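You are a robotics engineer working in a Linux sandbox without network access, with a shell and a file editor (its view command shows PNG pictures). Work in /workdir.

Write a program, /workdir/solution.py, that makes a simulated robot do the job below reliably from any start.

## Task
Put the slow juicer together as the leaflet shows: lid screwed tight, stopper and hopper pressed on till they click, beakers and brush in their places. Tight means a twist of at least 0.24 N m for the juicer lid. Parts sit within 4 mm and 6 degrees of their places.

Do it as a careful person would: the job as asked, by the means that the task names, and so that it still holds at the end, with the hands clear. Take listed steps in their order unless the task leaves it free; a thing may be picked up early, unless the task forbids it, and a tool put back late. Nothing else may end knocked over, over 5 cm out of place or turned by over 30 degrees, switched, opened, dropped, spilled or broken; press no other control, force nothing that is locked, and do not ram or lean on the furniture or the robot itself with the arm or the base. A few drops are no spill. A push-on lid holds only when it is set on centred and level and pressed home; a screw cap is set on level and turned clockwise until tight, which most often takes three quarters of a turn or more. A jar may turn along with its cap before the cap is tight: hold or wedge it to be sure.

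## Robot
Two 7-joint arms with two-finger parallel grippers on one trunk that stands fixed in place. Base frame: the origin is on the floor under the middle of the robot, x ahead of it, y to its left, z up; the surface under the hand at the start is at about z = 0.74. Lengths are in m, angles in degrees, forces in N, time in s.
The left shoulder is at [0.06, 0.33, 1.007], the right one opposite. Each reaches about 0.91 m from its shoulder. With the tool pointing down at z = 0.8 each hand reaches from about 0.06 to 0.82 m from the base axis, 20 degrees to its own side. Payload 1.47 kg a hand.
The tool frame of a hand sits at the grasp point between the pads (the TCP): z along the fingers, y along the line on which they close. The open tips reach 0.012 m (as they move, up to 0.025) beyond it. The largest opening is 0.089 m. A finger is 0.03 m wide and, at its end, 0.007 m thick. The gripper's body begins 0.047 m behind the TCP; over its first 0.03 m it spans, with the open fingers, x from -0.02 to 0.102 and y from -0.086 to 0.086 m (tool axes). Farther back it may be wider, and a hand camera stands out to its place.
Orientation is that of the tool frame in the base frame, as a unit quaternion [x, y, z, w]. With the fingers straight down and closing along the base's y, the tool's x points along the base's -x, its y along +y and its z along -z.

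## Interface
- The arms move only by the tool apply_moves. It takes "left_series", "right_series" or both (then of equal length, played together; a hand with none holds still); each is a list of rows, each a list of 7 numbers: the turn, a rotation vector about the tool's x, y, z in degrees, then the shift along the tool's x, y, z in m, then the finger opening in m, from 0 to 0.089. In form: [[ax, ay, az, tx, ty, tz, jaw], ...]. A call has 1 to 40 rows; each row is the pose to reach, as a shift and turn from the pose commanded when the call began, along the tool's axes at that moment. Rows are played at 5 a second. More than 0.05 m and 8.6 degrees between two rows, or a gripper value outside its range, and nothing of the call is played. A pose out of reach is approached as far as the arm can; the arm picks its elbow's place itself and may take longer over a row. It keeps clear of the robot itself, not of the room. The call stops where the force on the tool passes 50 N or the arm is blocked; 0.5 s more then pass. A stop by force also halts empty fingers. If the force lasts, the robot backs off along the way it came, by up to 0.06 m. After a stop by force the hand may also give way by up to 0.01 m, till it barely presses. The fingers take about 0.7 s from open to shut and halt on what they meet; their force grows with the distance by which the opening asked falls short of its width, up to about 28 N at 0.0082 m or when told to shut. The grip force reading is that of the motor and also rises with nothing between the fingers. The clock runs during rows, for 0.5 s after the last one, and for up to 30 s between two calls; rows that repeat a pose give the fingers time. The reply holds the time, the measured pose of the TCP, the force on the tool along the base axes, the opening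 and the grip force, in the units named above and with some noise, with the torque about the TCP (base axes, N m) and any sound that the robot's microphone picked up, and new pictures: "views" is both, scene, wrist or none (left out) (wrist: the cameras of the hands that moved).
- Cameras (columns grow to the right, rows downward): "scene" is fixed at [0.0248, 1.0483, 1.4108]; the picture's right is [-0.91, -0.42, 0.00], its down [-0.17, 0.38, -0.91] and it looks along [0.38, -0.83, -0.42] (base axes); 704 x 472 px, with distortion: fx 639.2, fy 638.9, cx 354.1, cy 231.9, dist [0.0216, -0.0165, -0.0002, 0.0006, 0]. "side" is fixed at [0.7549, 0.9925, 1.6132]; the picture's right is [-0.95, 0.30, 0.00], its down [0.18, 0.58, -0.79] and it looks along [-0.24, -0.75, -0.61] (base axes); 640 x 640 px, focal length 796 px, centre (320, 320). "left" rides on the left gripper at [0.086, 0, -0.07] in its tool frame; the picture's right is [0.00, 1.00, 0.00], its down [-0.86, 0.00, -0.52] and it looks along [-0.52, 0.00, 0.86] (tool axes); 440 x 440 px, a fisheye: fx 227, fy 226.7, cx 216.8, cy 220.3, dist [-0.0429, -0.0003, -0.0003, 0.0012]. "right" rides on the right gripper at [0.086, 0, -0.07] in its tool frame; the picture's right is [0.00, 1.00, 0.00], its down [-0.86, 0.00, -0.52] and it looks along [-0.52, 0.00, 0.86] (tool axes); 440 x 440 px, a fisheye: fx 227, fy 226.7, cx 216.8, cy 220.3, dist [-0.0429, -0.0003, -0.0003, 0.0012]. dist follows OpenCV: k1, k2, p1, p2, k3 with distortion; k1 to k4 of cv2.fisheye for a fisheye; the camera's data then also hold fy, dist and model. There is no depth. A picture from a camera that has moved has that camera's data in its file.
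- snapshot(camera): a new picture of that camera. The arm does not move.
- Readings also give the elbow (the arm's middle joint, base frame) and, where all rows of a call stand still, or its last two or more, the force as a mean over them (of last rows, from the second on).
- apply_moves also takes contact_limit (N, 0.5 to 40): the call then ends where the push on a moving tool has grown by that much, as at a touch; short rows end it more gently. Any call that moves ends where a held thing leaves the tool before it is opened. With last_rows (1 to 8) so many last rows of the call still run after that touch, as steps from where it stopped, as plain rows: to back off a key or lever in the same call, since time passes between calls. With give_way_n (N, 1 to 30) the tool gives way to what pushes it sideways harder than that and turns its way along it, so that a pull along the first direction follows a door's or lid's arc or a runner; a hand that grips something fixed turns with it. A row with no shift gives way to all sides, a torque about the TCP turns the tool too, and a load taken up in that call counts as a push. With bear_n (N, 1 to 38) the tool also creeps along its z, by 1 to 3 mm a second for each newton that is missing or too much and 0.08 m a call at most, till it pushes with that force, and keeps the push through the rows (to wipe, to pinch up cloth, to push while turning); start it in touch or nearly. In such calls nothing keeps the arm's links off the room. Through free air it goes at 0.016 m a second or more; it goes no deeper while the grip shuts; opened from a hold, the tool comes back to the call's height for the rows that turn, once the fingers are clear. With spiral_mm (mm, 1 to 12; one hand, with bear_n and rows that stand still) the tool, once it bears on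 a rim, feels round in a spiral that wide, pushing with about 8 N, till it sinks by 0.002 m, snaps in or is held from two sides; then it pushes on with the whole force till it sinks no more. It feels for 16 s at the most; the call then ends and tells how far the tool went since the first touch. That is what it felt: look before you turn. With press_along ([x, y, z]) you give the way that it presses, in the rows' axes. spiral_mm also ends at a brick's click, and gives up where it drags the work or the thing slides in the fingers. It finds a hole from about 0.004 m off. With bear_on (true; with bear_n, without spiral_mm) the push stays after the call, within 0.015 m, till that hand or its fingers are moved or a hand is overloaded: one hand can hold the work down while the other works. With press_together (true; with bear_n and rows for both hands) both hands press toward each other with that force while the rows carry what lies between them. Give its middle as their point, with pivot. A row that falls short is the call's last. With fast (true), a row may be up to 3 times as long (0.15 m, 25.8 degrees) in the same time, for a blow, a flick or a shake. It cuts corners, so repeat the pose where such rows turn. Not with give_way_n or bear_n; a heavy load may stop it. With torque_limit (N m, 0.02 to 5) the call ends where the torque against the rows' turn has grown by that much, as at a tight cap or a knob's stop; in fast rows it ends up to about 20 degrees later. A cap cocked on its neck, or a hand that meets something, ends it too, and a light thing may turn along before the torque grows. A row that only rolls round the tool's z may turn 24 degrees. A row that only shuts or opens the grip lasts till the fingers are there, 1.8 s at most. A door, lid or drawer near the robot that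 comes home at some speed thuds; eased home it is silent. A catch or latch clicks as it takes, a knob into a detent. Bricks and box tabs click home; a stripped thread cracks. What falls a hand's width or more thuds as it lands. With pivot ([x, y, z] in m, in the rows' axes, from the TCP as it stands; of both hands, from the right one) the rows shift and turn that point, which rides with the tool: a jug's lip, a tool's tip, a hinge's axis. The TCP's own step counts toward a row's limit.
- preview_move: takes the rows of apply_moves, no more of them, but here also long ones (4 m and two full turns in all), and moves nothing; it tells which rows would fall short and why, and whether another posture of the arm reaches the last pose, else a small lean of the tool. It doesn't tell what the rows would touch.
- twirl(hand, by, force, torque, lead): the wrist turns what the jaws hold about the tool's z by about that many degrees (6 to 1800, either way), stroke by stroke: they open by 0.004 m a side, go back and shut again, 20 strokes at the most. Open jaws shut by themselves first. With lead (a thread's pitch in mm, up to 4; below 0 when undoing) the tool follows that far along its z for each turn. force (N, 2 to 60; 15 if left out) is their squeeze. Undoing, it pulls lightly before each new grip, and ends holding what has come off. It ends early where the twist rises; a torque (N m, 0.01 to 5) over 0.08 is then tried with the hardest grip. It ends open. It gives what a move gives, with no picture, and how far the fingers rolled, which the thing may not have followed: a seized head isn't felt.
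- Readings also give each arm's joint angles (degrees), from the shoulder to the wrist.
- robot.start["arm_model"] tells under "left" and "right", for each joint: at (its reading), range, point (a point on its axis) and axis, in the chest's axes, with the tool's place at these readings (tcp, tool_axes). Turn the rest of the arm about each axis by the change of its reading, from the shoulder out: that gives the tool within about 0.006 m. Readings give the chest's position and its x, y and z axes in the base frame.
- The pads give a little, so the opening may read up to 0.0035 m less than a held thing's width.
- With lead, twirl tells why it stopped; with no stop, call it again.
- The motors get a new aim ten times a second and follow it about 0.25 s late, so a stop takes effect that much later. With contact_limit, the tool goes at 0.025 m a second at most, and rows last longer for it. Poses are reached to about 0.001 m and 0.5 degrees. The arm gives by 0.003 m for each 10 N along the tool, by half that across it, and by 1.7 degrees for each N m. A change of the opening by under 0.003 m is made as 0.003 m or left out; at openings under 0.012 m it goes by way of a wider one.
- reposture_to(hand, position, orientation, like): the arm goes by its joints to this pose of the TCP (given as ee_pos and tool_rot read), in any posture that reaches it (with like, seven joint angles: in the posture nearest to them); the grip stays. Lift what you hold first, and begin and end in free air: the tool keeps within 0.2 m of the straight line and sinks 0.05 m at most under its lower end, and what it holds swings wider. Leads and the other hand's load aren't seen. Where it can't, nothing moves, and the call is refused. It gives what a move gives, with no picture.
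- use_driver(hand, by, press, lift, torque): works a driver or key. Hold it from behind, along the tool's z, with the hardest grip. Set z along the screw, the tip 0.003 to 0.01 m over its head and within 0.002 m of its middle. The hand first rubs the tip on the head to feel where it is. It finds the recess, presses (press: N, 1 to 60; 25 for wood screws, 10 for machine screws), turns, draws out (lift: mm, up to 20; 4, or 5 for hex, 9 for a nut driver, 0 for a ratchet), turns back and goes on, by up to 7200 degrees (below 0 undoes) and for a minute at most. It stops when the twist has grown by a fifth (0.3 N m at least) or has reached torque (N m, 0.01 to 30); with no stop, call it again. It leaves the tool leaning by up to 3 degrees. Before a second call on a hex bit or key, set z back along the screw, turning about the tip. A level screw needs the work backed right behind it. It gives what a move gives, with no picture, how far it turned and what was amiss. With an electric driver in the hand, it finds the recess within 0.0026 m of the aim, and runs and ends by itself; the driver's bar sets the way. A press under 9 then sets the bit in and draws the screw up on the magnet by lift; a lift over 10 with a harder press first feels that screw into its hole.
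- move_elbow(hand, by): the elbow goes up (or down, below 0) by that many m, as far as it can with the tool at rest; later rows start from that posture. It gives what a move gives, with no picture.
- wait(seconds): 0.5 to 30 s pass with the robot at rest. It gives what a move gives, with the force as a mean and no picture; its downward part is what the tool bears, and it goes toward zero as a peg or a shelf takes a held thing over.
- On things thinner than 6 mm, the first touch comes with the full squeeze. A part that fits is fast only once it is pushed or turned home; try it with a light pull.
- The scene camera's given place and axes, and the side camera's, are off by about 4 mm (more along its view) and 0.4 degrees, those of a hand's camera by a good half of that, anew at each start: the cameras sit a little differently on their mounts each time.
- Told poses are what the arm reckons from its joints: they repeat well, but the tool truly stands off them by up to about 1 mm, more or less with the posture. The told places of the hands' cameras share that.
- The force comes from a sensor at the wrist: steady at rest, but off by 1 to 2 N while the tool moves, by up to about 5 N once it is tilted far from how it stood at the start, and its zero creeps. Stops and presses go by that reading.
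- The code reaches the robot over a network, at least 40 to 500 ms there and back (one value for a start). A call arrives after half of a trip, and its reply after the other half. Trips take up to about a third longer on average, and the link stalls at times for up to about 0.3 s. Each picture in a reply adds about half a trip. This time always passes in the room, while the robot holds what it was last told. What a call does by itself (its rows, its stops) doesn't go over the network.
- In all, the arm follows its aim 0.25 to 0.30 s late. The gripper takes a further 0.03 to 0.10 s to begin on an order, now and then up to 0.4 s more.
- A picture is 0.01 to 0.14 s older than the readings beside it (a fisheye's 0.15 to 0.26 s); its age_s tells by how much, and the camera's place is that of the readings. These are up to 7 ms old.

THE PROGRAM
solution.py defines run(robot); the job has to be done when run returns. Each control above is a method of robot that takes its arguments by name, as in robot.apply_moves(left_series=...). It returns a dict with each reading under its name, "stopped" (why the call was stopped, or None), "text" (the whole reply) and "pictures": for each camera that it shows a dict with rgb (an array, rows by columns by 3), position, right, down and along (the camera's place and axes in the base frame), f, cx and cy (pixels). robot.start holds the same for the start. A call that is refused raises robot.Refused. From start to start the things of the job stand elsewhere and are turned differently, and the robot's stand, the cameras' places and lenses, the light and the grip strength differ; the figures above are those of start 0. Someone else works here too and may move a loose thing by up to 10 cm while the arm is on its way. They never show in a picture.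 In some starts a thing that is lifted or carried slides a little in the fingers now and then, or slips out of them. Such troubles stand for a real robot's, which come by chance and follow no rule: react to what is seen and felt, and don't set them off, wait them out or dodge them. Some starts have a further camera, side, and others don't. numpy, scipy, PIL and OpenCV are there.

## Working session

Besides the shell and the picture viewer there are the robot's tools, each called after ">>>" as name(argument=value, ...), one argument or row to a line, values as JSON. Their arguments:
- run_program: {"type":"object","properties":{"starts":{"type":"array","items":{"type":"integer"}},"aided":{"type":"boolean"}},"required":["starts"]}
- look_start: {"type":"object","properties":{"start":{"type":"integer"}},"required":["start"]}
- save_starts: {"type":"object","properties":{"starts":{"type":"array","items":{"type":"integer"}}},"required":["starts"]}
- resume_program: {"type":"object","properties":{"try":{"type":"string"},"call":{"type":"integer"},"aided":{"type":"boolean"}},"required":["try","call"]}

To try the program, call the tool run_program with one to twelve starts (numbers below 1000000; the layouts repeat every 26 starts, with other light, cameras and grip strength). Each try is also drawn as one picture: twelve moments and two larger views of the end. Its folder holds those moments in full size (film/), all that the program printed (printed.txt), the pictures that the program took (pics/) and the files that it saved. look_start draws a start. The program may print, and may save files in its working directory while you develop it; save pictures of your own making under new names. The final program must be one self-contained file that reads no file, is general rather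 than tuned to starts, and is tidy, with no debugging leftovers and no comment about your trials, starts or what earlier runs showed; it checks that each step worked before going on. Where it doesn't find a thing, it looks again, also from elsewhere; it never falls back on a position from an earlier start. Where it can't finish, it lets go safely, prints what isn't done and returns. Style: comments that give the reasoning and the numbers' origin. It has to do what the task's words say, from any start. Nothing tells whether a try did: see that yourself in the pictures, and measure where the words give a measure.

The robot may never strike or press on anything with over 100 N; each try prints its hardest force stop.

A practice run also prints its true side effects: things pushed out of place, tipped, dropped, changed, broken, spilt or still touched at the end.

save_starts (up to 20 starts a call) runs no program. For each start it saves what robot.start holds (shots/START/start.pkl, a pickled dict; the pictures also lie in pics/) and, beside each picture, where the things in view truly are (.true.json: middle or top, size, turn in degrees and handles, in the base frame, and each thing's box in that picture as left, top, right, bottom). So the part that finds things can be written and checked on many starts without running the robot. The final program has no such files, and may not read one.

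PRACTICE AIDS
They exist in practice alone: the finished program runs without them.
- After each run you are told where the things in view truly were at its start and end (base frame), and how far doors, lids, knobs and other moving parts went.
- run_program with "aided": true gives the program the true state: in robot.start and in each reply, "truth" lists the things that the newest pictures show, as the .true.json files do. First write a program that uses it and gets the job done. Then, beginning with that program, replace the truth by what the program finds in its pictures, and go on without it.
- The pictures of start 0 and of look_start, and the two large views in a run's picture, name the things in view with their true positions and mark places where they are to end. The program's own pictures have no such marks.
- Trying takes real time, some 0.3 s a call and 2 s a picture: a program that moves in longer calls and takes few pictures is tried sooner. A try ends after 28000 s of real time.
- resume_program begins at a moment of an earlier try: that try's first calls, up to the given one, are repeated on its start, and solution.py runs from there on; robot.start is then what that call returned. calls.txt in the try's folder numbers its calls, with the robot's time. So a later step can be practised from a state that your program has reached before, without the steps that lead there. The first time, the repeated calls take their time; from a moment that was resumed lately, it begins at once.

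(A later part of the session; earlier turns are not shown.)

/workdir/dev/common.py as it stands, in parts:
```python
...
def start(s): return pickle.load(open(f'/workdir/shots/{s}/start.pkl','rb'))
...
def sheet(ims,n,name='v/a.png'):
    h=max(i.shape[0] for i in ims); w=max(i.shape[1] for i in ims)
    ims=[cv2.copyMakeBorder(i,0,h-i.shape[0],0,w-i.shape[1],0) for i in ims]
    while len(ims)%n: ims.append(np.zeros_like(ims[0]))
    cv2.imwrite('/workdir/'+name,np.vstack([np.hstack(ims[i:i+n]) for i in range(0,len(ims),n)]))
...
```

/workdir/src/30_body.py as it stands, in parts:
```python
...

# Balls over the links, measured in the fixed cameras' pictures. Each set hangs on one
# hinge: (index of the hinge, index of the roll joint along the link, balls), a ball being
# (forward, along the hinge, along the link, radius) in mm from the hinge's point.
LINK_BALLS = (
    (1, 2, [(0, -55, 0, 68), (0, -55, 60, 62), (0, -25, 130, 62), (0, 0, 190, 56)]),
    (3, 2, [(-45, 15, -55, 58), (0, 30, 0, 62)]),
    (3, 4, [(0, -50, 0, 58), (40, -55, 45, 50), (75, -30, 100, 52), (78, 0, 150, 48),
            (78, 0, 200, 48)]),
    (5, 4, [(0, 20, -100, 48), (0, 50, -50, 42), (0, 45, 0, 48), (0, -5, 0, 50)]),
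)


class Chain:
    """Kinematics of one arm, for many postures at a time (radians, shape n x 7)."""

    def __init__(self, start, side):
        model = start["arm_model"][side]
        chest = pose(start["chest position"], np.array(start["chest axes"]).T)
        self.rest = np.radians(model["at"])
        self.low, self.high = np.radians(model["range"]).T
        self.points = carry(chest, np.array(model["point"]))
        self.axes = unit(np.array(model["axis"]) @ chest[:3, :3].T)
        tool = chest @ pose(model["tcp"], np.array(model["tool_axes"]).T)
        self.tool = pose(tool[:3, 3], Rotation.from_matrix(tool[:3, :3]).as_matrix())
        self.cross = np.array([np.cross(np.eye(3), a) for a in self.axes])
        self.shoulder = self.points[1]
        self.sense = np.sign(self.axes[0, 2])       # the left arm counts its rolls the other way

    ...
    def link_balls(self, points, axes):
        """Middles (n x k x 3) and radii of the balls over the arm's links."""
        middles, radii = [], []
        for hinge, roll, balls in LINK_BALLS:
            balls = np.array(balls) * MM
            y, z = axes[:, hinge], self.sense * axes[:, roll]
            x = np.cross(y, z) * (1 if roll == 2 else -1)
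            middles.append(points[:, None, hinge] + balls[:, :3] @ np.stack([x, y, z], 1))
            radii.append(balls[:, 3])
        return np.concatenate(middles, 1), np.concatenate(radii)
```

```bash
cd /workdir && cat dev/common.py dev/lib0.py dev/shapes_try.py dev/geo_fit.py dev/g3.py
```

```text
import json,glob,pickle,numpy as np,cv2
def truth(s):
    T={}
    for f in glob.glob(f'/workdir/shots/{s}/pics/*.true.json'):
        for t in json.load(open(f))['things']:
            T[(t['name'],tuple(t['centre']))]=t
    return list(T.values())
def start(s): return pickle.load(open(f'/workdir/shots/{s}/start.pkl','rb'))
def project(cam,P):
    P=np.asarray(P,float); d=P-cam['position']
    x=d@cam['right']; y=d@cam['down']; z=d@cam['along']
    fy=cam.get('fy',cam['f'])
    if cam.get('model')=='fisheye':
        r=np.hypot(x,y)+1e-12; th=np.arctan2(r,z); k=cam['dist']; t2=th*th
        td=th*(1+t2*(k[0]+t2*(k[1]+t2*(k[2]+t2*k[3]))))
        u=td*x/r; v=td*y/r
    else:
        u=x/z; v=y/z
        if 'dist' in cam:
            k=cam['dist']; r2=u*u+v*v; g=1+r2*(k[0]+r2*(k[1]+r2*k[4]))
            u,v=u*g+2*k[2]*u*v+k[3]*(r2+2*u*u), v*g+k[2]*(r2+2*v*v)+2*k[3]*u*v
    return np.stack([cam['cx']+cam['f']*u,cam['cy']+fy*v],-1)
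def ray(cam,uv):
    uv=np.asarray(uv,float); fy=cam.get('fy',cam['f'])
    u=(uv[...,0]-cam['cx'])/cam['f']; v=(uv[...,1]-cam['cy'])/fy
    if cam.get('model')=='fisheye':
        td=np.hypot(u,v)+1e-12; th=td.copy(); k=cam['dist']
        for _ in range(10):
            t2=th*th; th=td/(1+t2*(k[0]+t2*(k[1]+t2*(k[2]+t2*k[3]))))
        x=np.sin(th)*u/td; y=np.sin(th)*v/td; z=np.cos(th)
    else:
        x,y=u,v
        if 'dist' in cam:
            k=cam['dist']
            for _ in range(8):
                r2=x*x+y*y; g=1+r2*(k[0]+r2*(k[1]+r2*k[4]))
                x,y=(u-2*k[2]*x*y-k[3]*(r2+2*x*x))/g,(v-k[2]*(r2+2*y*y)-2*k[3]*x*y)/g
        z=np.ones_like(x)
    d=np.multiply.outer(x,cam['right'])+np.multiply.outer(y,cam['down'])+np.multiply.outer(z,cam['along'])
    return d/np.linalg.norm(d,axis=-1,keepdims=True)
def onplane(cam,uv,z):
    d=ray(cam,uv); t=(z-cam['position'][2])/d[...,2]
    return cam['position']+d*np.asarray(t)[...,None]
def tri(obs):
    A=np.zeros((3,3));b=np.zeros(3)
    for cam,uv in obs:
        d=ray(cam,uv); M=np.eye(3)-np.outer(d,d); A+=M; b+=M@cam['position']
    return np.linalg.solve(A,b)
def loadpics(run,cams=('left','right')):
    out=[]
    for f in sorted(glob.glob(f'/workdir/runs/{run}*/pics/*.png')):
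        if not any(f.endswith(c+'.png') for c in cams): continue
        c=json.load(open(f[:-4]+'.json'))
        for k in ('position','right','down','along'): c[k]=np.array(c[k])
        c['rgb']=cv2.imread(f)[...,::-1].copy(); c['file']=f; c['name']=f.split('/')[-1][:-4]
        out.append(c)
    return out
def topview(cam,z=0.74,x0=-0.1,x1=1.2,y0=-0.8,y1=0.7,res=0.002,grid=0.1):
    xs=np.arange(x1,x0,-res); ys=np.arange(y1,y0,-res)
    Y,X=np.meshgrid(ys,xs); uv=project(cam,np.stack([X,Y,np.full_like(X,z)],-1)).astype(np.float32)
    im=cv2.remap(cam['rgb'],uv[...,0],uv[...,1],cv2.INTER_CUBIC)[...,::-1].copy()
    if grid:
        for x in np.arange(np.ceil(x0/grid)*grid,x1,grid):
            r=int(round((x1-x)/res)); cv2.line(im,(0,r),(im.shape[1],r),(0,200,200),1); cv2.putText(im,f'{x:.2f}',(0,r-2),0,0.4,(0,255,255))
        for y in np.arange(np.ceil(y0/grid)*grid,y1,grid):
            r=int(round((y1-y)/res)); cv2.line(im,(r,0),(r,im.shape[0]),(0,200,200),1); cv2.putText(im,f'{y:.2f}',(r+1,10),0,0.4,(0,255,255))
    return im
def sheet(ims,n,name='v/a.png'):
    h=max(i.shape[0] for i in ims); w=max(i.shape[1] for i in ims)
    ims=[cv2.copyMakeBorder(i,0,h-i.shape[0],0,w-i.shape[1],0) for i in ims]
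    while len(ims)%n: ims.append(np.zeros_like(ims[0]))
    cv2.imwrite('/workdir/'+name,np.vstack([np.hstack(ims[i:i+n]) for i in range(0,len(ims),n)]))
def planeview(cam,o,ex,ey,u0,u1,v0,v1,res=0.00025,gamma=0.7,grid=0.01):
    us=np.arange(u0,u1,res); vs=np.arange(v1,v0,-res); U,V=np.meshgrid(us,vs)
    X=np.array(o)+U[...,None]*np.array(ex)+V[...,None]*np.array(ey)
    uv=project(cam,X).astype(np.float32)
    im=cv2.remap(cam['rgb'],uv[...,0],uv[...,1],cv2.INTER_CUBIC)[...,::-1]
    im=(255*(im/255.)**gamma).astype(np.uint8).copy()
    for u in np.arange(np.ceil(u0/grid),u1/grid):
        c=int(round((u*grid-u0)/res))
        if u%2==0: cv2.putText(im,f'{u*grid*1000:.0f}',(c-8,10),0,0.35,(0,255,255))
        for v in np.arange(np.ceil(v0/grid),v1/grid):
            r=int(round((v1-v*grid)/res)); cv2.drawMarker(im,(c,r),(0,255,255),cv2.MARKER_CROSS,3 if u and v else 7)
            if u==0: cv2.putText(im,f'{v*grid*1000:.0f}',(0,r+4),0,0.35,(0,255,255))
    return im
def axisview(cam,c,w=0.06,h=0.11,z0=-0.02,**k):
    d=np.array(c[:2])-cam['position'][:2]; d/=np.linalg.norm(d)
    return planeview(cam,[c[0],c[1],0.74],[d[1],-d[0],0],[0,0,1],-w,w,z0,h,**k)
import numpy as np, cv2, pickle, time
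from scipy.spatial.transform import Rotation as Rot

def rz(d): return Rot.from_euler('z',d,degrees=True).as_matrix()
def ry(d): return Rot.from_euler('y',d,degrees=True).as_matrix()
def rx(d): return Rot.from_euler('x',d,degrees=True).as_matrix()
DOWN=np.diag([-1.,1.,-1.])
CAM=np.array([0.086,0,-0.07])
def down(yaw=0,pitch=0):
    """yaw 0: camera on the robot's side; pitch>0: fingers lean away from the camera's side"""
    return rz(yaw)@ry(-pitch)@DOWN

class Arm:
    def __init__(s,robot,side):
        s.r=robot; s.side=side; s.take(robot.start); s.sync(); s.jaw=min(0.089,s.width)
    def take(s,rep):
        s.rep=rep; n=s.side
        s.p=np.array(rep[n+'_ee_pos']); s.R=Rot.from_quat(rep[n+'_tool_rot']).as_matrix()
        s.f=np.array(rep[n+'_wrist_force']); s.t=np.array(rep[n+'_torque']); s.width=rep[n+'_width']; s.q=np.array(rep[n+'_joint angles'])
    def sync(s): s.cp=s.p.copy(); s.cR=s.R.copy()
    def row(s,p,R,jaw):
        return list(map(float,np.r_[Rot.from_matrix(s.cR.T@R).as_rotvec(degrees=True),s.cR.T@(p-s.cp),jaw]))
    def play(s,poses,jaw=None,**kw):
        if jaw is not None: s.jaw=jaw
        rep=s.r.apply_moves(**{s.side+'_series':[s.row(p,R,s.jaw) for p,R in poses]},**kw)
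        s.take(rep)
        s.cp,s.cR=poses[-1]
        err=np.linalg.norm(s.p-s.cp)
        if rep['stopped'] or err>0.004 or 'bear_n' in kw or 'give_way_n' in kw: s.sync()
        s.log(kw,err)
        return rep
    def log(s,kw='',err=0):
        rep=s.rep
        extra=[l for l in rep['text'].split('\n') if not l.startswith(('time','left_','right_','chest','pictures'))]
        print(f"t={rep['time']:.1f} {s.side} p={s.p} err={err*1000:.1f} F={s.f} T={s.t} w={s.width} g={rep[s.side+'_gripper_force']} q={s.q.round()} {kw} {extra}")
    def go(s,p=None,R=None,jaw=None,step=0.04,turn=8,hold=0,**kw):
        p=s.cp if p is None else np.array(p,float); R=s.cR if R is None else R
        rv=Rot.from_matrix(s.cR.T@R).as_rotvec()
        n=int(max(1,np.ceil(np.linalg.norm(p-s.cp)/step),np.ceil(np.degrees(np.linalg.norm(rv))/turn)))
        poses=[(s.cp+(p-s.cp)*i/n,s.cR@Rot.from_rotvec(rv*i/n).as_matrix()) for i in range(1,n+1)]+[(p,R)]*hold
        for i in range(0,len(poses),40):
            rep=s.play(poses[i:i+40],jaw,**kw)
            if rep['stopped']: break
        return rep
    def snap(s,cam=None):
        cam=cam or s.side
        return s.r.snapshot(camera=cam)['pictures'][cam]
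    def lookat(s,target,dist,yaw,pitch):
        R=down(yaw,pitch); along=R@np.array([-0.516,0,0.856])
        s.go(np.array(target)-dist*along-R@CAM,R,hold=1)
        return s.snap()
BEAKER=Solid(Lathe([(0,0),(28.5,0),(29,70),(26,70),(26,3,0),(0,3)]))
RING=[(31,10,0),(34,10,0),(34,16),(31,16)]
S={
'juicer base':Solid(Block((-140,140),(-77.5,77.5),(0,9)),
   Lathe([(0,10),(57.5,10),(55,96),(55,104),(30,104),(30,109),(5,109,0),(5,149),(0,151)]),
   Lathe(RING,(97,0)),Lathe(RING,(-97,0)),Lathe([(9,10,0),(13,10),(13,36),(9,36)],(56,-60)),
   Block((-17,17),(45,72),(10,114)),Block((-17,-7),(56,72),(114,136)),Block((7,17),(56,72),(114,136))),
'juice beaker':BEAKER,'pulp beaker':BEAKER,
'foam sieve':Solid(Lathe([(0,0),(21,0),(24.5,17,0),(29.5,17.5),(29.5,27),(21.8,27),(21.8,17),(18,2,0),(0,2)])),
'juicing bowl':Solid(Lathe([(6,0,0),(52,0),(52,12),(52,62),(49,62),(49,12),(6,12)]),Block((-86,-50),(-10,10),(12,24)),Block((50,83),(-13,13),(12,31)),Block((-6,6),(50,71),(13,31)),Lathe([(0,24),(4,24),(4,32),(0,32)],(-74,0))),
'wiper frame':Solid(Lathe([(40,0),(46.5,0),(46.5,8),(40,8)]),Lathe([(42,47),(48,47),(48,61),(42,61)]),*[Block((42,46.5),(-4.5,4.5),(8,47),a) for a in (45,135,225,315)]),
'strainer cone':Solid(Lathe([(6,0,0),(26.5,0),(39,56,0),(40.7,56),(40.7,71),(37,71),(37,56),(23.5,3),(6,3,0)])),
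'auger':Solid(Lathe([(0,0),(19,0),(19,14,0),(17,52,0),(15,60,0),(10.5,66,0),(10.5,84),(0,84)])),
'food pusher':Solid(Lathe([(0,0),(15.7,0),(15.7,45,0),(21.5,45),(21.5,49),(12,49,0),(12,84,0),(14,86,0),(14,93),(10,96,0),(0,96)])),
'spout stopper':Solid(Lathe([(0,0),(8.7,0),(8.7,16,0),(10.4,16),(10.4,21),(8,22,0),(0,22)])),
'juicer lid':Solid(Lathe([(52,0,0),(56,0),(56,14),(54,14,0),(53.5,35),(50.5,39.5),(20.5,40),(20.5,95),(17.4,95),(17.4,37,0),(50,34,0)])),
'juicer hopper':Solid(Lathe([(21.5,0,0),(25.5,0),(25.5,14,0),(27,16,0),(45,42),(42,42),(24,17),(17.5,17),(17.5,14,0),(21.5,14,0)])),
}
def poses(s):
    Ts={t['name']:standing(t['centre'][0],t['centre'][1],t['yaw']) for t in truth(s) if t['name'] in S}
    Ts['juicing bowl']=Ts['juicing bowl']@shift(0.0015,-0.0095)
    return Ts
import sys; sys.path.insert(0,'/workdir/dev')
from common import *
exec(open('/workdir/src/10_geometry.py').read())
np.set_printoptions(precision=2,suppress=True,linewidth=200)
class V:
    def __init__(s,pic):
        s.pic=pic; s.T0=pose(pic['position'],Rotation.from_matrix(np.c_[pic['right'],pic['down'],pic['along']]).as_matrix()); s.T=s.T0
        s.im=cv2.GaussianBlur(pic['rgb'].astype(np.float32),(0,0),0.7)
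        m=np.zeros((440,440),np.uint8); cv2.circle(m,(217,220),235,1,-1); m[355:]=0
        for sg in (1,-1): cv2.fillPoly(m,[np.array([[217+sg*x,y] for x,y in [(78,250),(104,250),(140,305),(220,320),(220,400),(80,400),(70,300)]],np.int32)],0)
        s.mask=m; s.side=pic['name'].split('_')[1]
    def proj(s,P,T=None):
        T=s.T if T is None else T
        c=dict(s.pic); c.update(position=T[:3,3],right=T[:3,0],down=T[:3,1],along=T[:3,2]); return project(c,P)
    def ok(s,P):
        uv=s.proj(P).round().astype(int); i=np.clip(uv,0,439); return (s.mask[i[:,1],i[:,0]]>0)&(i==uv).all(1)
    def search(s,P,D,w):
        uv=s.proj(P); t=unit(s.proj(P+D*1e-4)-uv); n=t[:,::-1]*[1,-1]
        o=np.arange(-w-1,w+1.01,0.5)
        prof=0
        for k in (-1.2,0,1.2):
            g=(uv[:,None]+k*t[:,None]+o[None,:,None]*n[:,None]).astype(np.float32)
            prof=prof+cv2.remap(s.im,g[...,0],g[...,1],cv2.INTER_CUBIC)/3
        G=norm(prof[:,2:]-prof[:,:-2])/1.73; o=o[2:-2]; c=G[:,1:-1]
        pk=(c>=G[:,2:])&(c>G[:,:-2])
        sc=pk*np.sqrt(c)*np.exp(-0.5*(o/(0.7*w))**2); j=sc.argmax(1); i=np.arange(len(P))
        a,b,d=G[i,j],G[i,j+1],G[i,j+2]
        off=o[j]+0.25*(a-d)/np.minimum(a-2*b+d,-1e-6)*pk[i,j]
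        return uv+off[:,None]*n,n,pk[i,j]*np.clip((b-1)/6,0,1)
def solve(fun,x,prior,it=4,c=0.7):
    for _ in range(it):
        r,w=fun(x); J=np.stack([(fun(x+np.eye(len(x))[k]*1e-5)[0]-r)/1e-5 for k in range(len(x))],1)
        w=w/(1+(r/c)**2); H=J.T@(J*w[:,None])+np.diag(1/prior**2)
        x=x-np.linalg.solve(H,J.T@(w*r)+x/prior**2)
    return x,np.sqrt(np.sum(w*r*r)/(w.sum()+1e-9)),np.sqrt(np.diag(np.linalg.inv(H)))
def seen(v,name,S,Ts,step=0.003):
    T=Ts[name]; eye=carry(inverse(T),v.T[None,:3,3])[0]
    P,D=S[name].edges(eye,step); W=carry(T,P); k=v.ok(W)
    for o in Ts:
        if o!=name: Ti=inverse(Ts[o]); k&=~S[o].hides(carry(Ti,W),carry(Ti,v.T[None,:3,3])[0])
    return P[k],D[k]
def bundle(views,S,Ts,fix,names,ws=(4,2.5,1.5),maxd=0.27):
    for w in ws:
        for v in views: v.T=v.T0@small(fix)
        obs=[]
        for v in views:
            for i,n in enumerate(names):
                if norm(carry(Ts[n],S[n].middle[None])[0]-v.T[:3,3])>maxd: continue
                P,D=seen(v,n,S,Ts)
                if len(P)>10: obs.append((v,i,P)+v.search(carry(Ts[n],P),D@Ts[n][:3,:3].T,w))
        def mv(x,i): return Ts[names[i]]@small([x[6+3*i],x[7+3*i],0,0,0,x[8+3*i] if len(S[names[i]].pieces)>1 else 0])
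        def fun(x):
            return np.concatenate([np.sum((v.proj(carry(mv(x,i),P),v.T0@small(fix+x[:6]))-q)*n,1) for v,i,P,q,n,wt in obs]),np.concatenate([o[-1] for o in obs])
        x,rms,sd=solve(fun,np.zeros(6+3*len(names)),np.r_[[.003]*3,[.005]*3,[.002,.002,.02]*len(names)])
        fix=fix+x[:6]
        for i,n in enumerate(names): Ts[n]=mv(x,i)
    for v in views: v.T=v.T0@small(fix)
    print('fix mm',fix[:3]*1e3,'deg',np.degrees(fix[3:]),'rms',round(rms,2))
    return fix
def draw(v,name,S,Ts,size=480,zoom=None):
    P,D=seen(v,name,S,Ts,0.002); uv=v.proj(carry(Ts[name],P)); a=v.proj(carry(Ts[name],S[name].points))
    c=(a.min(0)+a.max(0))/2; h=(a.max(0)-a.min(0)).max()/2+8; k=size/2/h
    if zoom is not None: c=v.proj(carry(Ts[name],np.array([zoom[:3]])*MM))[0]; k=zoom[3]
    M=np.array([[-k,0,size/2+k*c[0]],[0,-k,size/2+k*c[1]]])
    im=cv2.warpAffine(v.pic['rgb'][...,::-1],M,(size,size),flags=cv2.INTER_CUBIC); im=(255*(im/255.)**0.7).astype(np.uint8)
    for q in uv@M[:,:2].T+M[:,2]: cv2.circle(im,(int(round(q[0]*8)),int(round(q[1]*8))),6,(0,255,255),-1,cv2.LINE_AA,3)
    return im
def rings(views,name,S,Ts,w=2.5,maxd=0.27):
    T=Ts[name]
    for pc in S[name].pieces:
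        items=[]
        if isinstance(pc,Lathe):
            for r,z in pc.corners[pc.sharp]:
                P,D=pc.ring(r,z,0.0015); B=[unit((P-pc.at)*[1,1,0]),0*P+UP]
                if pc.at.any(): B+=[0*P+[1,0,0],0*P+[0,1,0]]
                items.append((np.r_[r,z,pc.at[:2]][:len(B)],P,D,np.stack(B,-1)))
        elif pc.sharp:
            P,D=(np.vstack(a) for a in zip(*pc.edges(None,0.0015))); L=carry(inverse(pc.T),P)/pc.half
            c=pc.T[:3,:3].T@pc.T[:3,3]
            items.append((np.array([c[k]+s*pc.half[k] for k in range(3) for s in (-1,1)]),P,D,np.stack([(abs(L[:,k]-s)<1e-6)[:,None]*pc.T[:3,k] for k in range(3) for s in (-1,1)],-1)))
        for x0,P,D,B in items:
            vis=[]
            for v in views:
                if norm(carry(T,S[name].middle[None])[0]-v.T[:3,3])>maxd: continue
                W=carry(T,P); k=v.ok(W)&(S[name].distance(P)>-0.0005)
                for o in Ts: Ti=inverse(Ts[o]); k&=~S[o].hides(carry(Ti,W),carry(Ti,v.T[None,:3,3])[0])
                if k.sum()>3: vis.append((v,k))
            if not vis: print(name,x0*1e3,'unseen'); continue
            x=np.zeros(len(x0))
            for ww in (w,w,1.5):
                obs=[(v,k)+v.search(carry(T,(P+B@x)[k]),D[k]@T[:3,:3].T,ww) for v,k in vis]
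                fun=lambda x:(np.concatenate([np.sum((v.proj(carry(T,(P+B@x)[k]))-q)*n,1) for v,k,q,n,_ in obs]),np.concatenate([o[-1] for o in obs]))
                x,rms,sd=solve(fun,x,np.full(len(x),0.003))
            print(name,x0*1e3,'->',((x0+x)*1e3).round(1),'sd',(sd*1e3).round(1),'rms %.2f w %.2f'%(rms,fun(x)[1].mean()))
exec(open('/workdir/dev/geo_fit.py').read()); exec(open('/workdir/src/30_body.py').read())
ims=[]
for s,cam in [(18,'side'),(22,'side'),(8,'side'),(15,'side'),(0,'scene'),(9,'scene')]:
    S=start(s); c=S['pictures'][cam]; im=c['rgb'][...,::-1].copy()
    for side in ('left','right'):
        K=Chain(S,side); T,p,a=K.forward(K.rest[None]); m,r=K.link_balls(p,a)
        hb=hand_balls(OPEN); m=np.vstack([m[0],carry(T[0],hb[:,:3])]); r=np.r_[r,hb[:,3]]
        mask=np.zeros(im.shape[:2],np.uint8)
        for x,rr in zip(m,r): cv2.circle(mask,tuple(project(c,x).round().astype(int)),int(round(c['f']*rr/((x-c['position'])@c['along']))),1,-1)
        cv2.drawContours(im,cv2.findContours(mask,cv2.RETR_LIST,cv2.CHAIN_APPROX_NONE)[0],-1,(0,0,255) if side=='left' else (255,0,0))
    ims.append(im)
sheet(ims,3)
S=start(5); K=Chain(S,'right'); T,p,a=K.forward(np.radians([[34,-27,-14,124,-6,83,-140]])); m,r=K.link_balls(p,a); i=np.argmin(m[0,:,1]-r); print(m[0,i]*1e3,r[i],m[0,i,1]-r[i])
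for s in range(26):
    K=Chain(start(s),'right'); T,p,a=K.forward(K.rest[None]); m,r=K.link_balls(p,a); i=np.argmin(m[0,:,1]-r); print(s,round(m[0,i,0],2),round(m[0,i,1]-r[i],3),end='; ')
import time
G=np.array([shift(x,y,z)@turn('z',yaw)@POINT_DOWN for x,y,z,yaw in [(.3,-.33,.81,-90),(.37,-.39,.81,-90),(.37,-.39,1.0,-90),(.5,-.42,.83,-90),(.7,-.42,.83,-90),(.59,-.03,1.0,-90),(.58,-.2,1.03,-90)]])
print()
for sw in (0,15,30,45):
    q,ok=K.postures(G,np.radians(np.full(len(G),sw))); T,p,a=K.forward(q); m,r=K.link_balls(p,a)
    print(sw); print(np.c_[np.degrees(q).round(),ok,(m[...,1]-r).min(1)*1e3].astype(int))
t=time.time(); K.postures(np.tile(G,(100,1,1)),np.full(700,.3)); print(time.time()-t)
```

```bash
cd /workdir && python dev/g3.py && python - <<'E'
import pickle,numpy as np
np.set_printoptions(precision=3,suppress=True,linewidth=200)
S=pickle.load(open('shots/0/start.pkl','rb'))
for s in ('left','right'):
    m=S['arm_model'][s]
    print(s); print(np.c_[m['at'],m['range'],m['point'],m['axis']]); print(m['tcp'])
print(S.keys())
E
```

```text
[  12.57 -435.7  1285.68] 0.058 -0.4937015953662118
0 0.05 -0.487; 1 0.07 -0.465; 2 0.08 -0.475; 3 0.04 -0.489; 4 0.09 -0.483; 5 0.07 -0.46; 6 0.08 -0.491; 7 -0.0 -0.5; 8 0.06 -0.472; 9 0.03 -0.487; 10 0.08 -0.479; 11 0.08 -0.486; 12 0.09 -0.471; 13 0.06 -0.535; 14 0.02 -0.568; 15 0.06 -0.533; 16 0.05 -0.479; 17 0.02 -0.491; 18 -0.01 -0.504; 19 0.1 -0.511; 20 0.1 -0.454; 21 0.04 -0.479; 22 0.05 -0.577; 23 0.09 -0.47; 24 0.07 -0.488; 25 0.08 -0.479; 
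0
[[   0  -30    0  174    0   36  -90    1 -452]
 [ -11  -12    0  160    0   32 -101    1 -451]
 [ -11  -32    0  141    0   71 -101    1 -451]
 [ -11    8    0  132    0   40 -102    1 -464]
 [  -8   43    0   78    0   59  -98    1 -475]
 [  30   28    0   75    0   78  -61    1 -445]
 [  14   11    0   93    0   76  -76    1 -451]]
15
[[ -21  -32   28  173   23   39 -106    1 -449]
 [ 120   18 -127  159   26   36 -120    1 -406]
 [ -34  -34   19  140   11   72 -112    1 -443]
 [  49   17  -61  131   22   43 -118    1 -439]
 [   7   45  -21   78   17   60 -107    1 -452]
 [  49   30  -28   74   14   79  -68    1 -433]
 [  58   17  -51   92   13   77  -85    1 -427]]
30
[[ 142   40 -131  171   42   46 -119    1 -354]
 [ 103   31 -108  157   45   44 -134    1 -390]
 [ 126   40 -146  140   22   76 -122    1 -403]
 [  61   31  -75  129   40   50 -130    1 -424]
 [  19   50  -40   77   33   65 -115    1 -450]
 [  63   36  -51   73   27   82  -76    1 -423]
 [  72   27  -73   91   26   81  -94    1 -415]]
45
[[ 130   51 -118  169   56   56 -129    1 -362]
 [  96   45 -102  155   58   55 -143    1 -392]
 [ 111   48 -136  138   31   82 -132    1 -393]
 [  65   45  -83  128   54   60 -139    1 -421]
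 [  27   58  -56   76   48   71 -122    1 -447]
 [  70   44  -67   72   40   88  -82    1 -416]
 [  75   38  -85   90   38   87 -101    1 -411]]
0.030744552612304688
left
[[  37.22  -175.     175.       0.06     0.33     0.       0.       0.      -1.   ]
 [ -24.23  -116.     118.       0.06     0.33     0.       0.605    0.796    0.   ]
 [ -16.96  -175.     175.      -0.036    0.403    0.267    0.327   -0.248   -0.912]
 [ 129.36    -3.     181.       0.01     0.387    0.288    0.367    0.923   -0.12 ]
 [  -7.16  -175.     175.       0.335    0.256    0.268   -0.881    0.386    0.275]
 [  74.07   -95.     178.       0.335    0.256    0.268    0.401    0.916    0.   ]
 [-156.35  -175.     175.       0.404    0.225    0.171    0.      -0.       1.   ]]
[0.4044, 0.2251, 0.0207]
right
[[  46.52  -175.     175.       0.06    -0.33     0.       0.       0.       1.   ]
 [ -23.63  -116.     118.       0.06    -0.33     0.      -0.726    0.688    0.   ]
 [ -11.65  -175.     175.      -0.021   -0.415    0.268   -0.276   -0.291    0.916]
 [ 120.85    -3.     181.       0.019   -0.388    0.289   -0.583    0.808    0.081]
 [  -4.71  -175.     175.       0.304   -0.186    0.32     0.797    0.589   -0.133]
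 [  82.38   -95.     178.       0.304   -0.186    0.32    -0.594    0.804   -0.   ]
 [-143.56  -175.     175.       0.365   -0.141    0.223    0.      -0.      -1.   ]]
[0.3656, -0.1406, 0.0734]
dict_keys(['stopped', 'text', 'time', 'left_ee_pos', 'left_tool_rot', 'left_wrist_force', 'left_torque', 'left_width', 'left_gripper_force', 'left_joint angles', 'left_elbow', 'right_ee_pos', 'right_tool_rot', 'right_wrist_force', 'right_torque', 'right_width', 'right_gripper_force', 'right_joint angles', 'right_elbow', 'chest position', 'chest axes', 'pictures', 'arm_model'])
```

View /workdir/v/a.png

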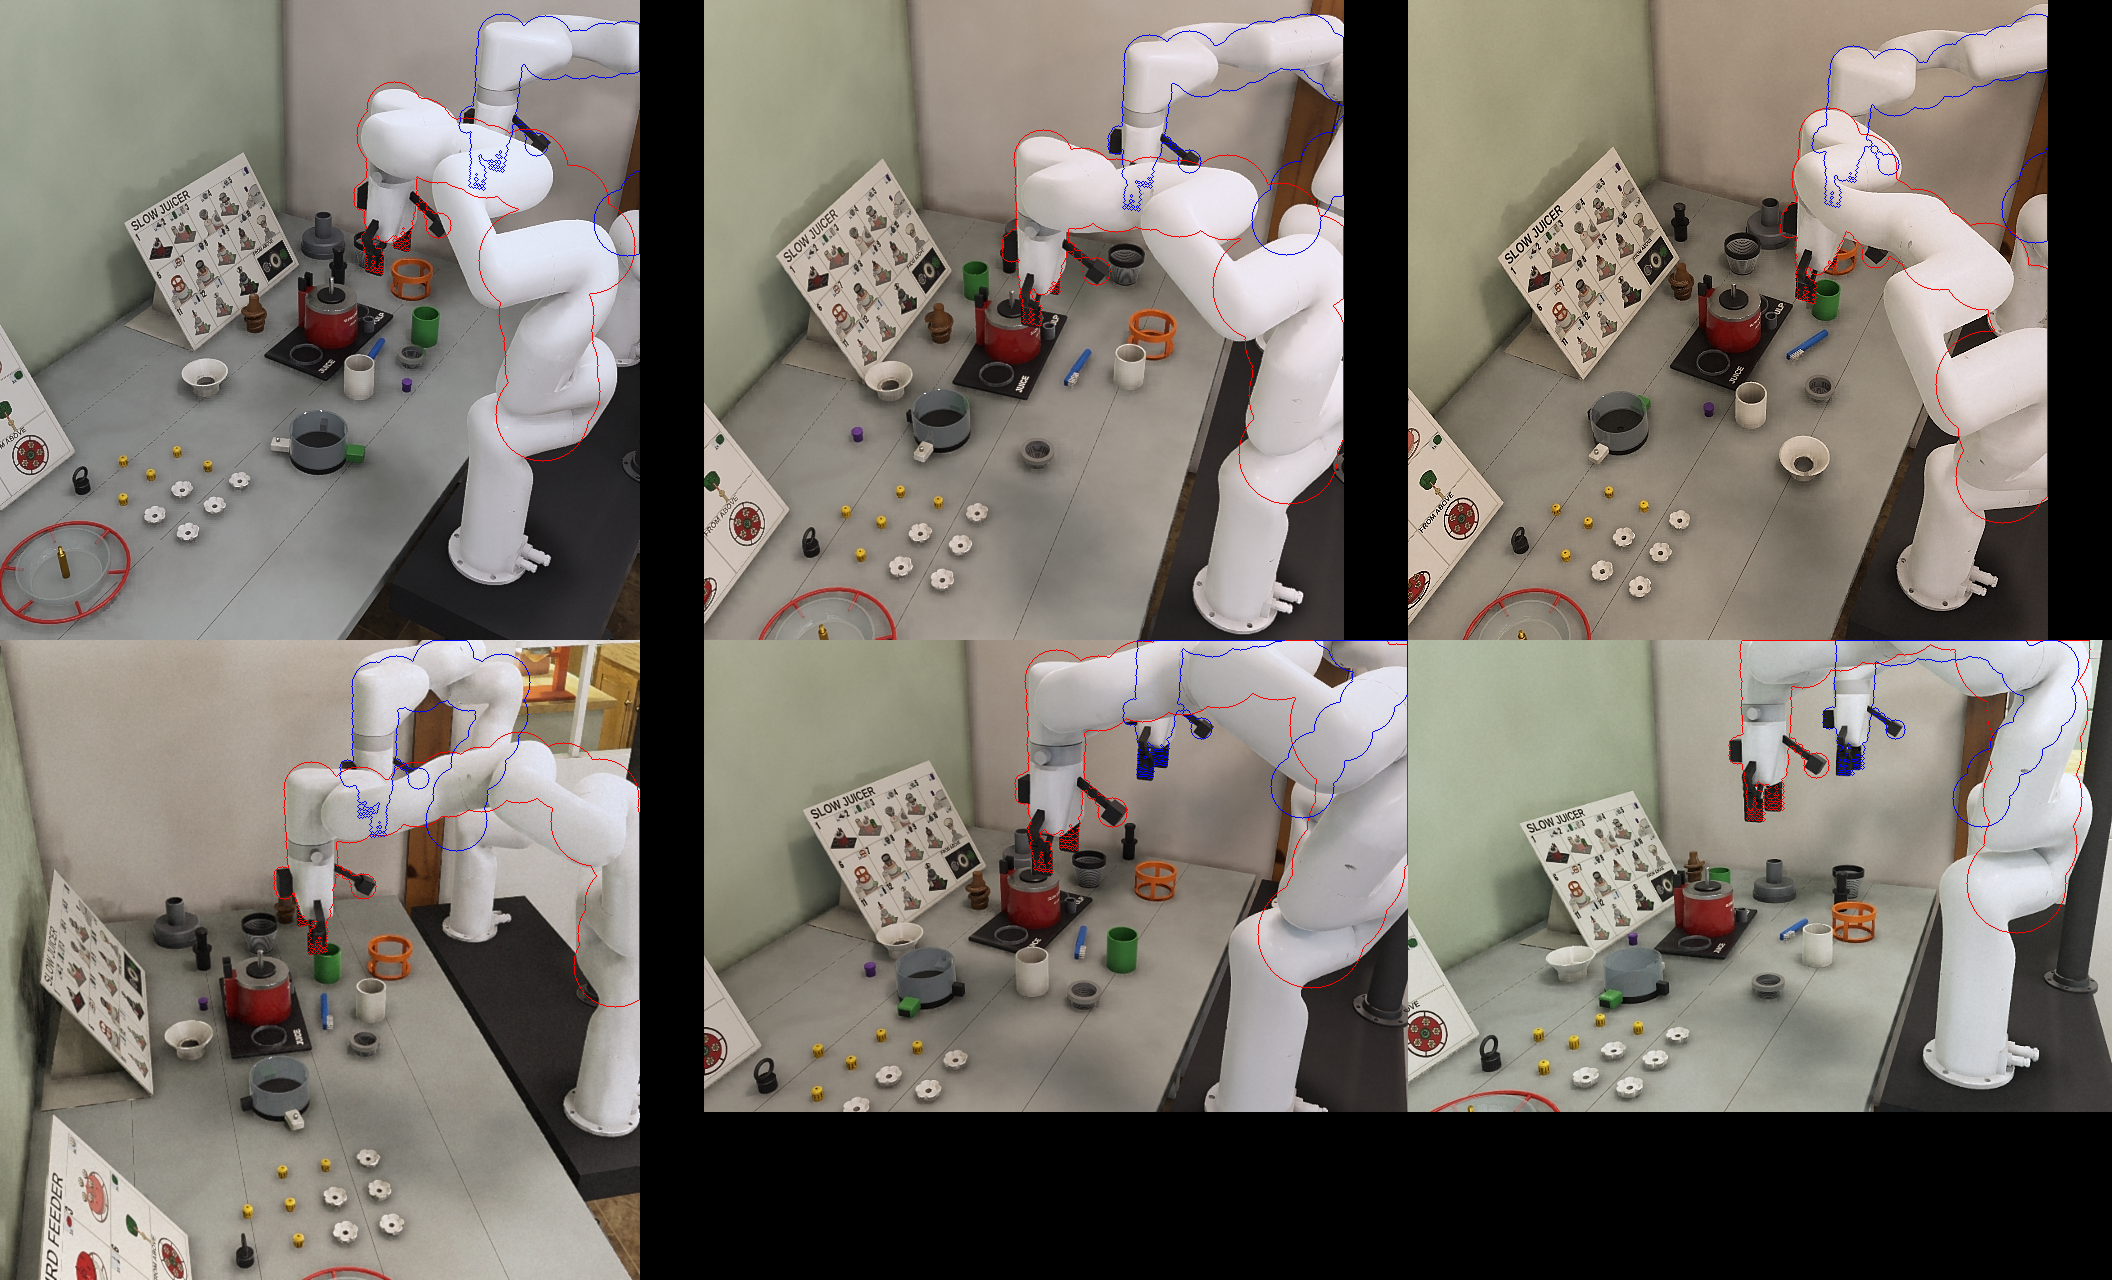

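```bash
cd /workdir && python - <<'E'
import re
s=open('src/30_body.py').read()
a=s.index('# Balls over the links'); b=s.index('class Chain')
s=s[:a]+'''# Balls over the links, measured in the fixed cameras' pictures. Each set hangs on one
# hinge: (index of the hinge, index of the roll joint along the link, balls), a ball being
# (forward, outward along the hinge, along the link, radius) in mm from the hinge's point.
LINK_BALLS = (
    (1, 2, [(0, -55, 0, 64), (0, -15, 30, 60), (0, -20, 110, 58), (0, 0, 185, 54)]),
    (3, 2, [(-45, 20, -60, 52), (0, 55, 0, 52)]),
    (3, 4, [(0, 5, 0, 52), (45, 15, 40, 50), (75, 15, 95, 52), (78, 0, 150, 48),
            (78, 0, 200, 46)]),
    (5, 4, [(0, 25, -100, 46), (0, 45, -50, 44), (0, 48, 0, 46), (0, -5, 0, 48)]),
)


'''+s[b:]
s=s.replace('''            x = np.cross(y, z) * (1 if roll == 2 else -1)
            middles.append(points[:, None, hinge] + balls[:, :3] @ np.stack([x, y, z], 1))''','''            frame = np.stack([np.cross(y, z) * (1 if roll == 2 else -1), -self.sense * y, z], 1)
            middles.append(points[:, None, hinge] + balls[:, :3] @ frame)''')
s=s.replace("# the left arm counts its rolls the other way","# the left arm is the right one's mirror image")
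open('src/30_body.py','w').write(s)
E
python dev/g3.py
```

```text
[  14.39 -440.33 1285.13] 0.052000000000000005 -0.4923254282915659
0 0.05 -0.485; 1 0.07 -0.463; 2 0.08 -0.473; 3 0.04 -0.487; 4 0.09 -0.481; 5 0.08 -0.458; 6 0.08 -0.488; 7 0.0 -0.498; 8 0.06 -0.471; 9 0.03 -0.485; 10 0.08 -0.477; 11 0.08 -0.484; 12 0.09 -0.469; 13 0.06 -0.533; 14 0.02 -0.566; 15 0.07 -0.531; 16 0.06 -0.477; 17 0.02 -0.489; 18 -0.01 -0.503; 19 0.1 -0.51; 20 0.1 -0.453; 21 0.04 -0.477; 22 0.05 -0.575; 23 0.09 -0.468; 24 0.08 -0.486; 25 0.08 -0.478; 
0
[[   0  -30    0  174    0   36  -90    1 -436]
 [ -11  -12    0  160    0   32 -101    1 -468]
 [ -11  -32    0  141    0   71 -101    1 -468]
 [ -11    8    0  132    0   40 -102    1 -497]
 [  -8   43    0   78    0   59  -98    1 -502]
 [  30   28    0   75    0   78  -61    1 -370]
 [  14   11    0   93    0   76  -76    1 -408]]
15
[[ -21  -32   28  173   23   39 -106    1 -401]
 [ 120   18 -127  159   26   36 -120    1 -439]
 [ -34  -34   19  140   11   72 -112    1 -452]
 [  49   17  -61  131   22   43 -118    1 -473]
 [   7   45  -21   78   17   60 -107    1 -489]
 [  49   30  -28   74   14   79  -68    1 -368]
 [  58   17  -51   92   13   77  -85    1 -374]]
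30
[[ 142   40 -131  171   42   46 -119    1 -437]
 [ 103   31 -108  157   45   44 -134    1 -417]
 [ 126   40 -146  140   22   76 -122    1 -436]
 [  61   31  -75  129   40   50 -130    1 -453]
 [  19   50  -40   77   33   65 -115    1 -476]
 [  63   36  -51   73   27   82  -76    1 -368]
 [  72   27  -73   91   26   81  -94    1 -376]]
45
[[ 130   51 -118  169   56   56 -129    1 -429]
 [  96   45 -102  155   58   55 -143    1 -403]
 [ 111   48 -136  138   31   82 -132    1 -421]
 [  65   45  -83  128   54   60 -139    1 -439]
 [  27   58  -56   76   48   71 -122    1 -467]
 [  70   44  -67   72   40   88  -82    1 -375]
 [  75   38  -85   90   38   87 -101    1 -379]]
0.028354406356811523
```

View /workdir/v/a.png

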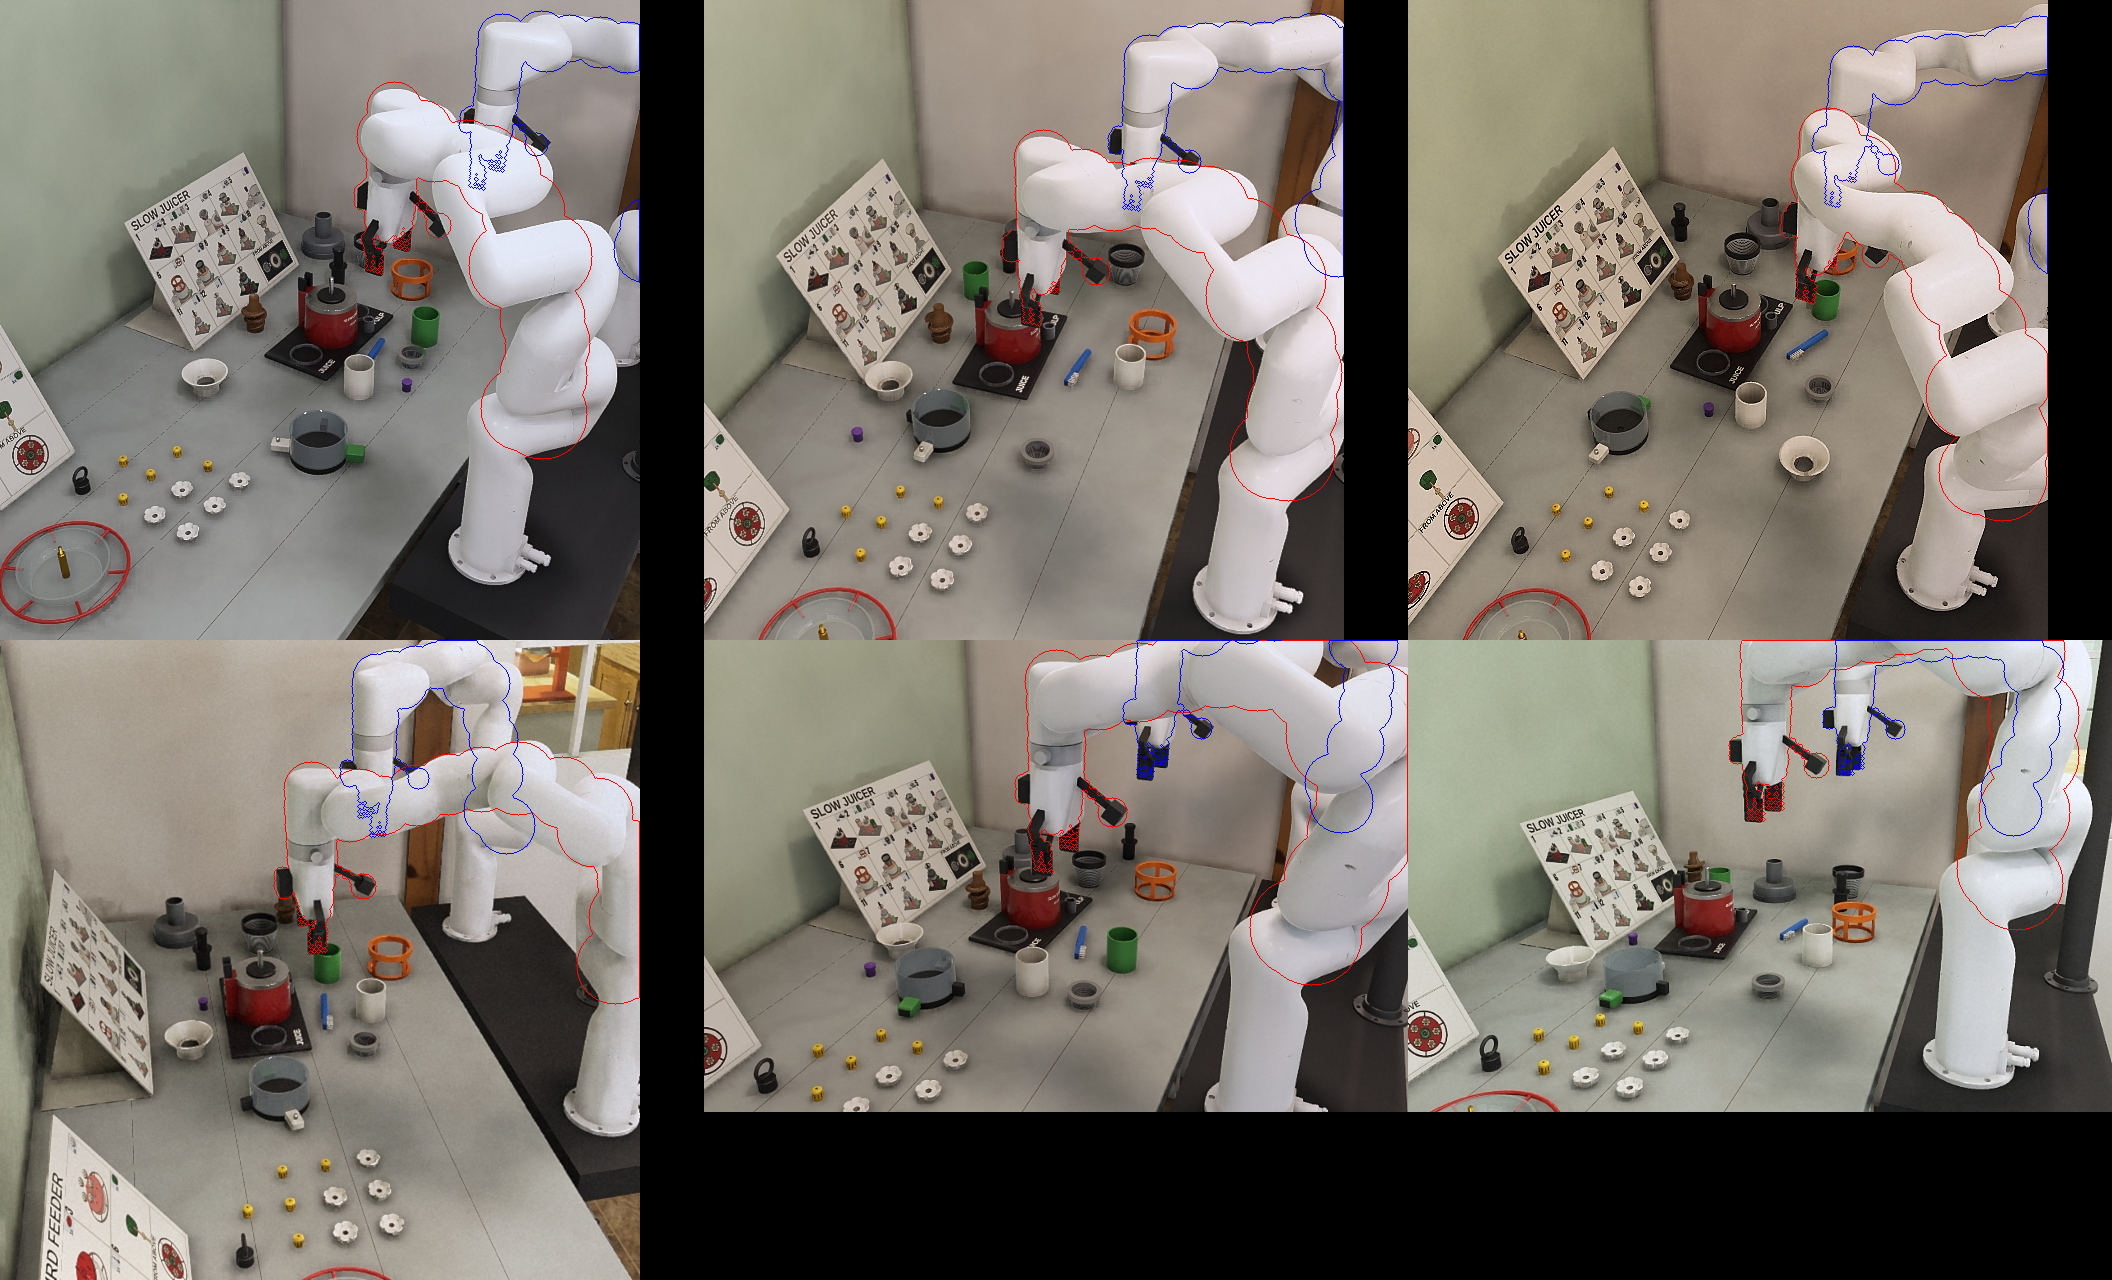

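```bash
cd /workdir && python - <<'E'
s=open('src/30_body.py').read()
a=s.index('LINK_BALLS = ('); b=s.index('class Chain')
s=s[:a]+'''LINK_BALLS = (
    (1, 2, [(0, -65, 0, 62), (0, -70, 70, 52), (0, -55, 135, 56), (0, 0, 160, 58)]),
    (3, 2, [(-45, -10, -55, 54), (0, 0, 0, 54)]),
    (3, 4, [(0, 55, 0, 50), (35, 58, 55, 44), (68, 52, 112, 46), (78, 5, 140, 52),
            (78, 0, 200, 46)]),
    (5, 4, [(0, 20, -105, 48), (0, 45, -55, 44), (0, 48, 0, 46), (0, -5, 0, 48)]),
)


'''+s[b:]
open('src/30_body.py','w').write(s)
s=open('dev/g3.py').read()
s=s.replace("ims.append(im)","ims.append(im[:470,-330:])").replace("sheet(ims,3)","sheet(ims,6)")
open('dev/g3.py','w').write(s)
E
python dev/g3.py | head -3
```

```text
[  14.39 -440.33 1285.13] 0.05 -0.4903254282915659
0 0.05 -0.483; 1 0.07 -0.461; 2 0.08 -0.471; 3 0.04 -0.485; 4 0.09 -0.479; 5 0.08 -0.456; 6 0.08 -0.486; 7 0.0 -0.496; 8 0.06 -0.469; 9 0.03 -0.483; 10 0.08 -0.475; 11 0.08 -0.482; 12 0.09 -0.467; 13 0.06 -0.531; 14 0.02 -0.564; 15 0.07 -0.529; 16 0.06 -0.475; 17 0.02 -0.487; 18 -0.01 -0.501; 19 0.1 -0.508; 20 0.1 -0.451; 21 0.04 -0.475; 22 0.05 -0.573; 23 0.09 -0.466; 24 0.08 -0.484; 25 0.08 -0.476; 
0
```

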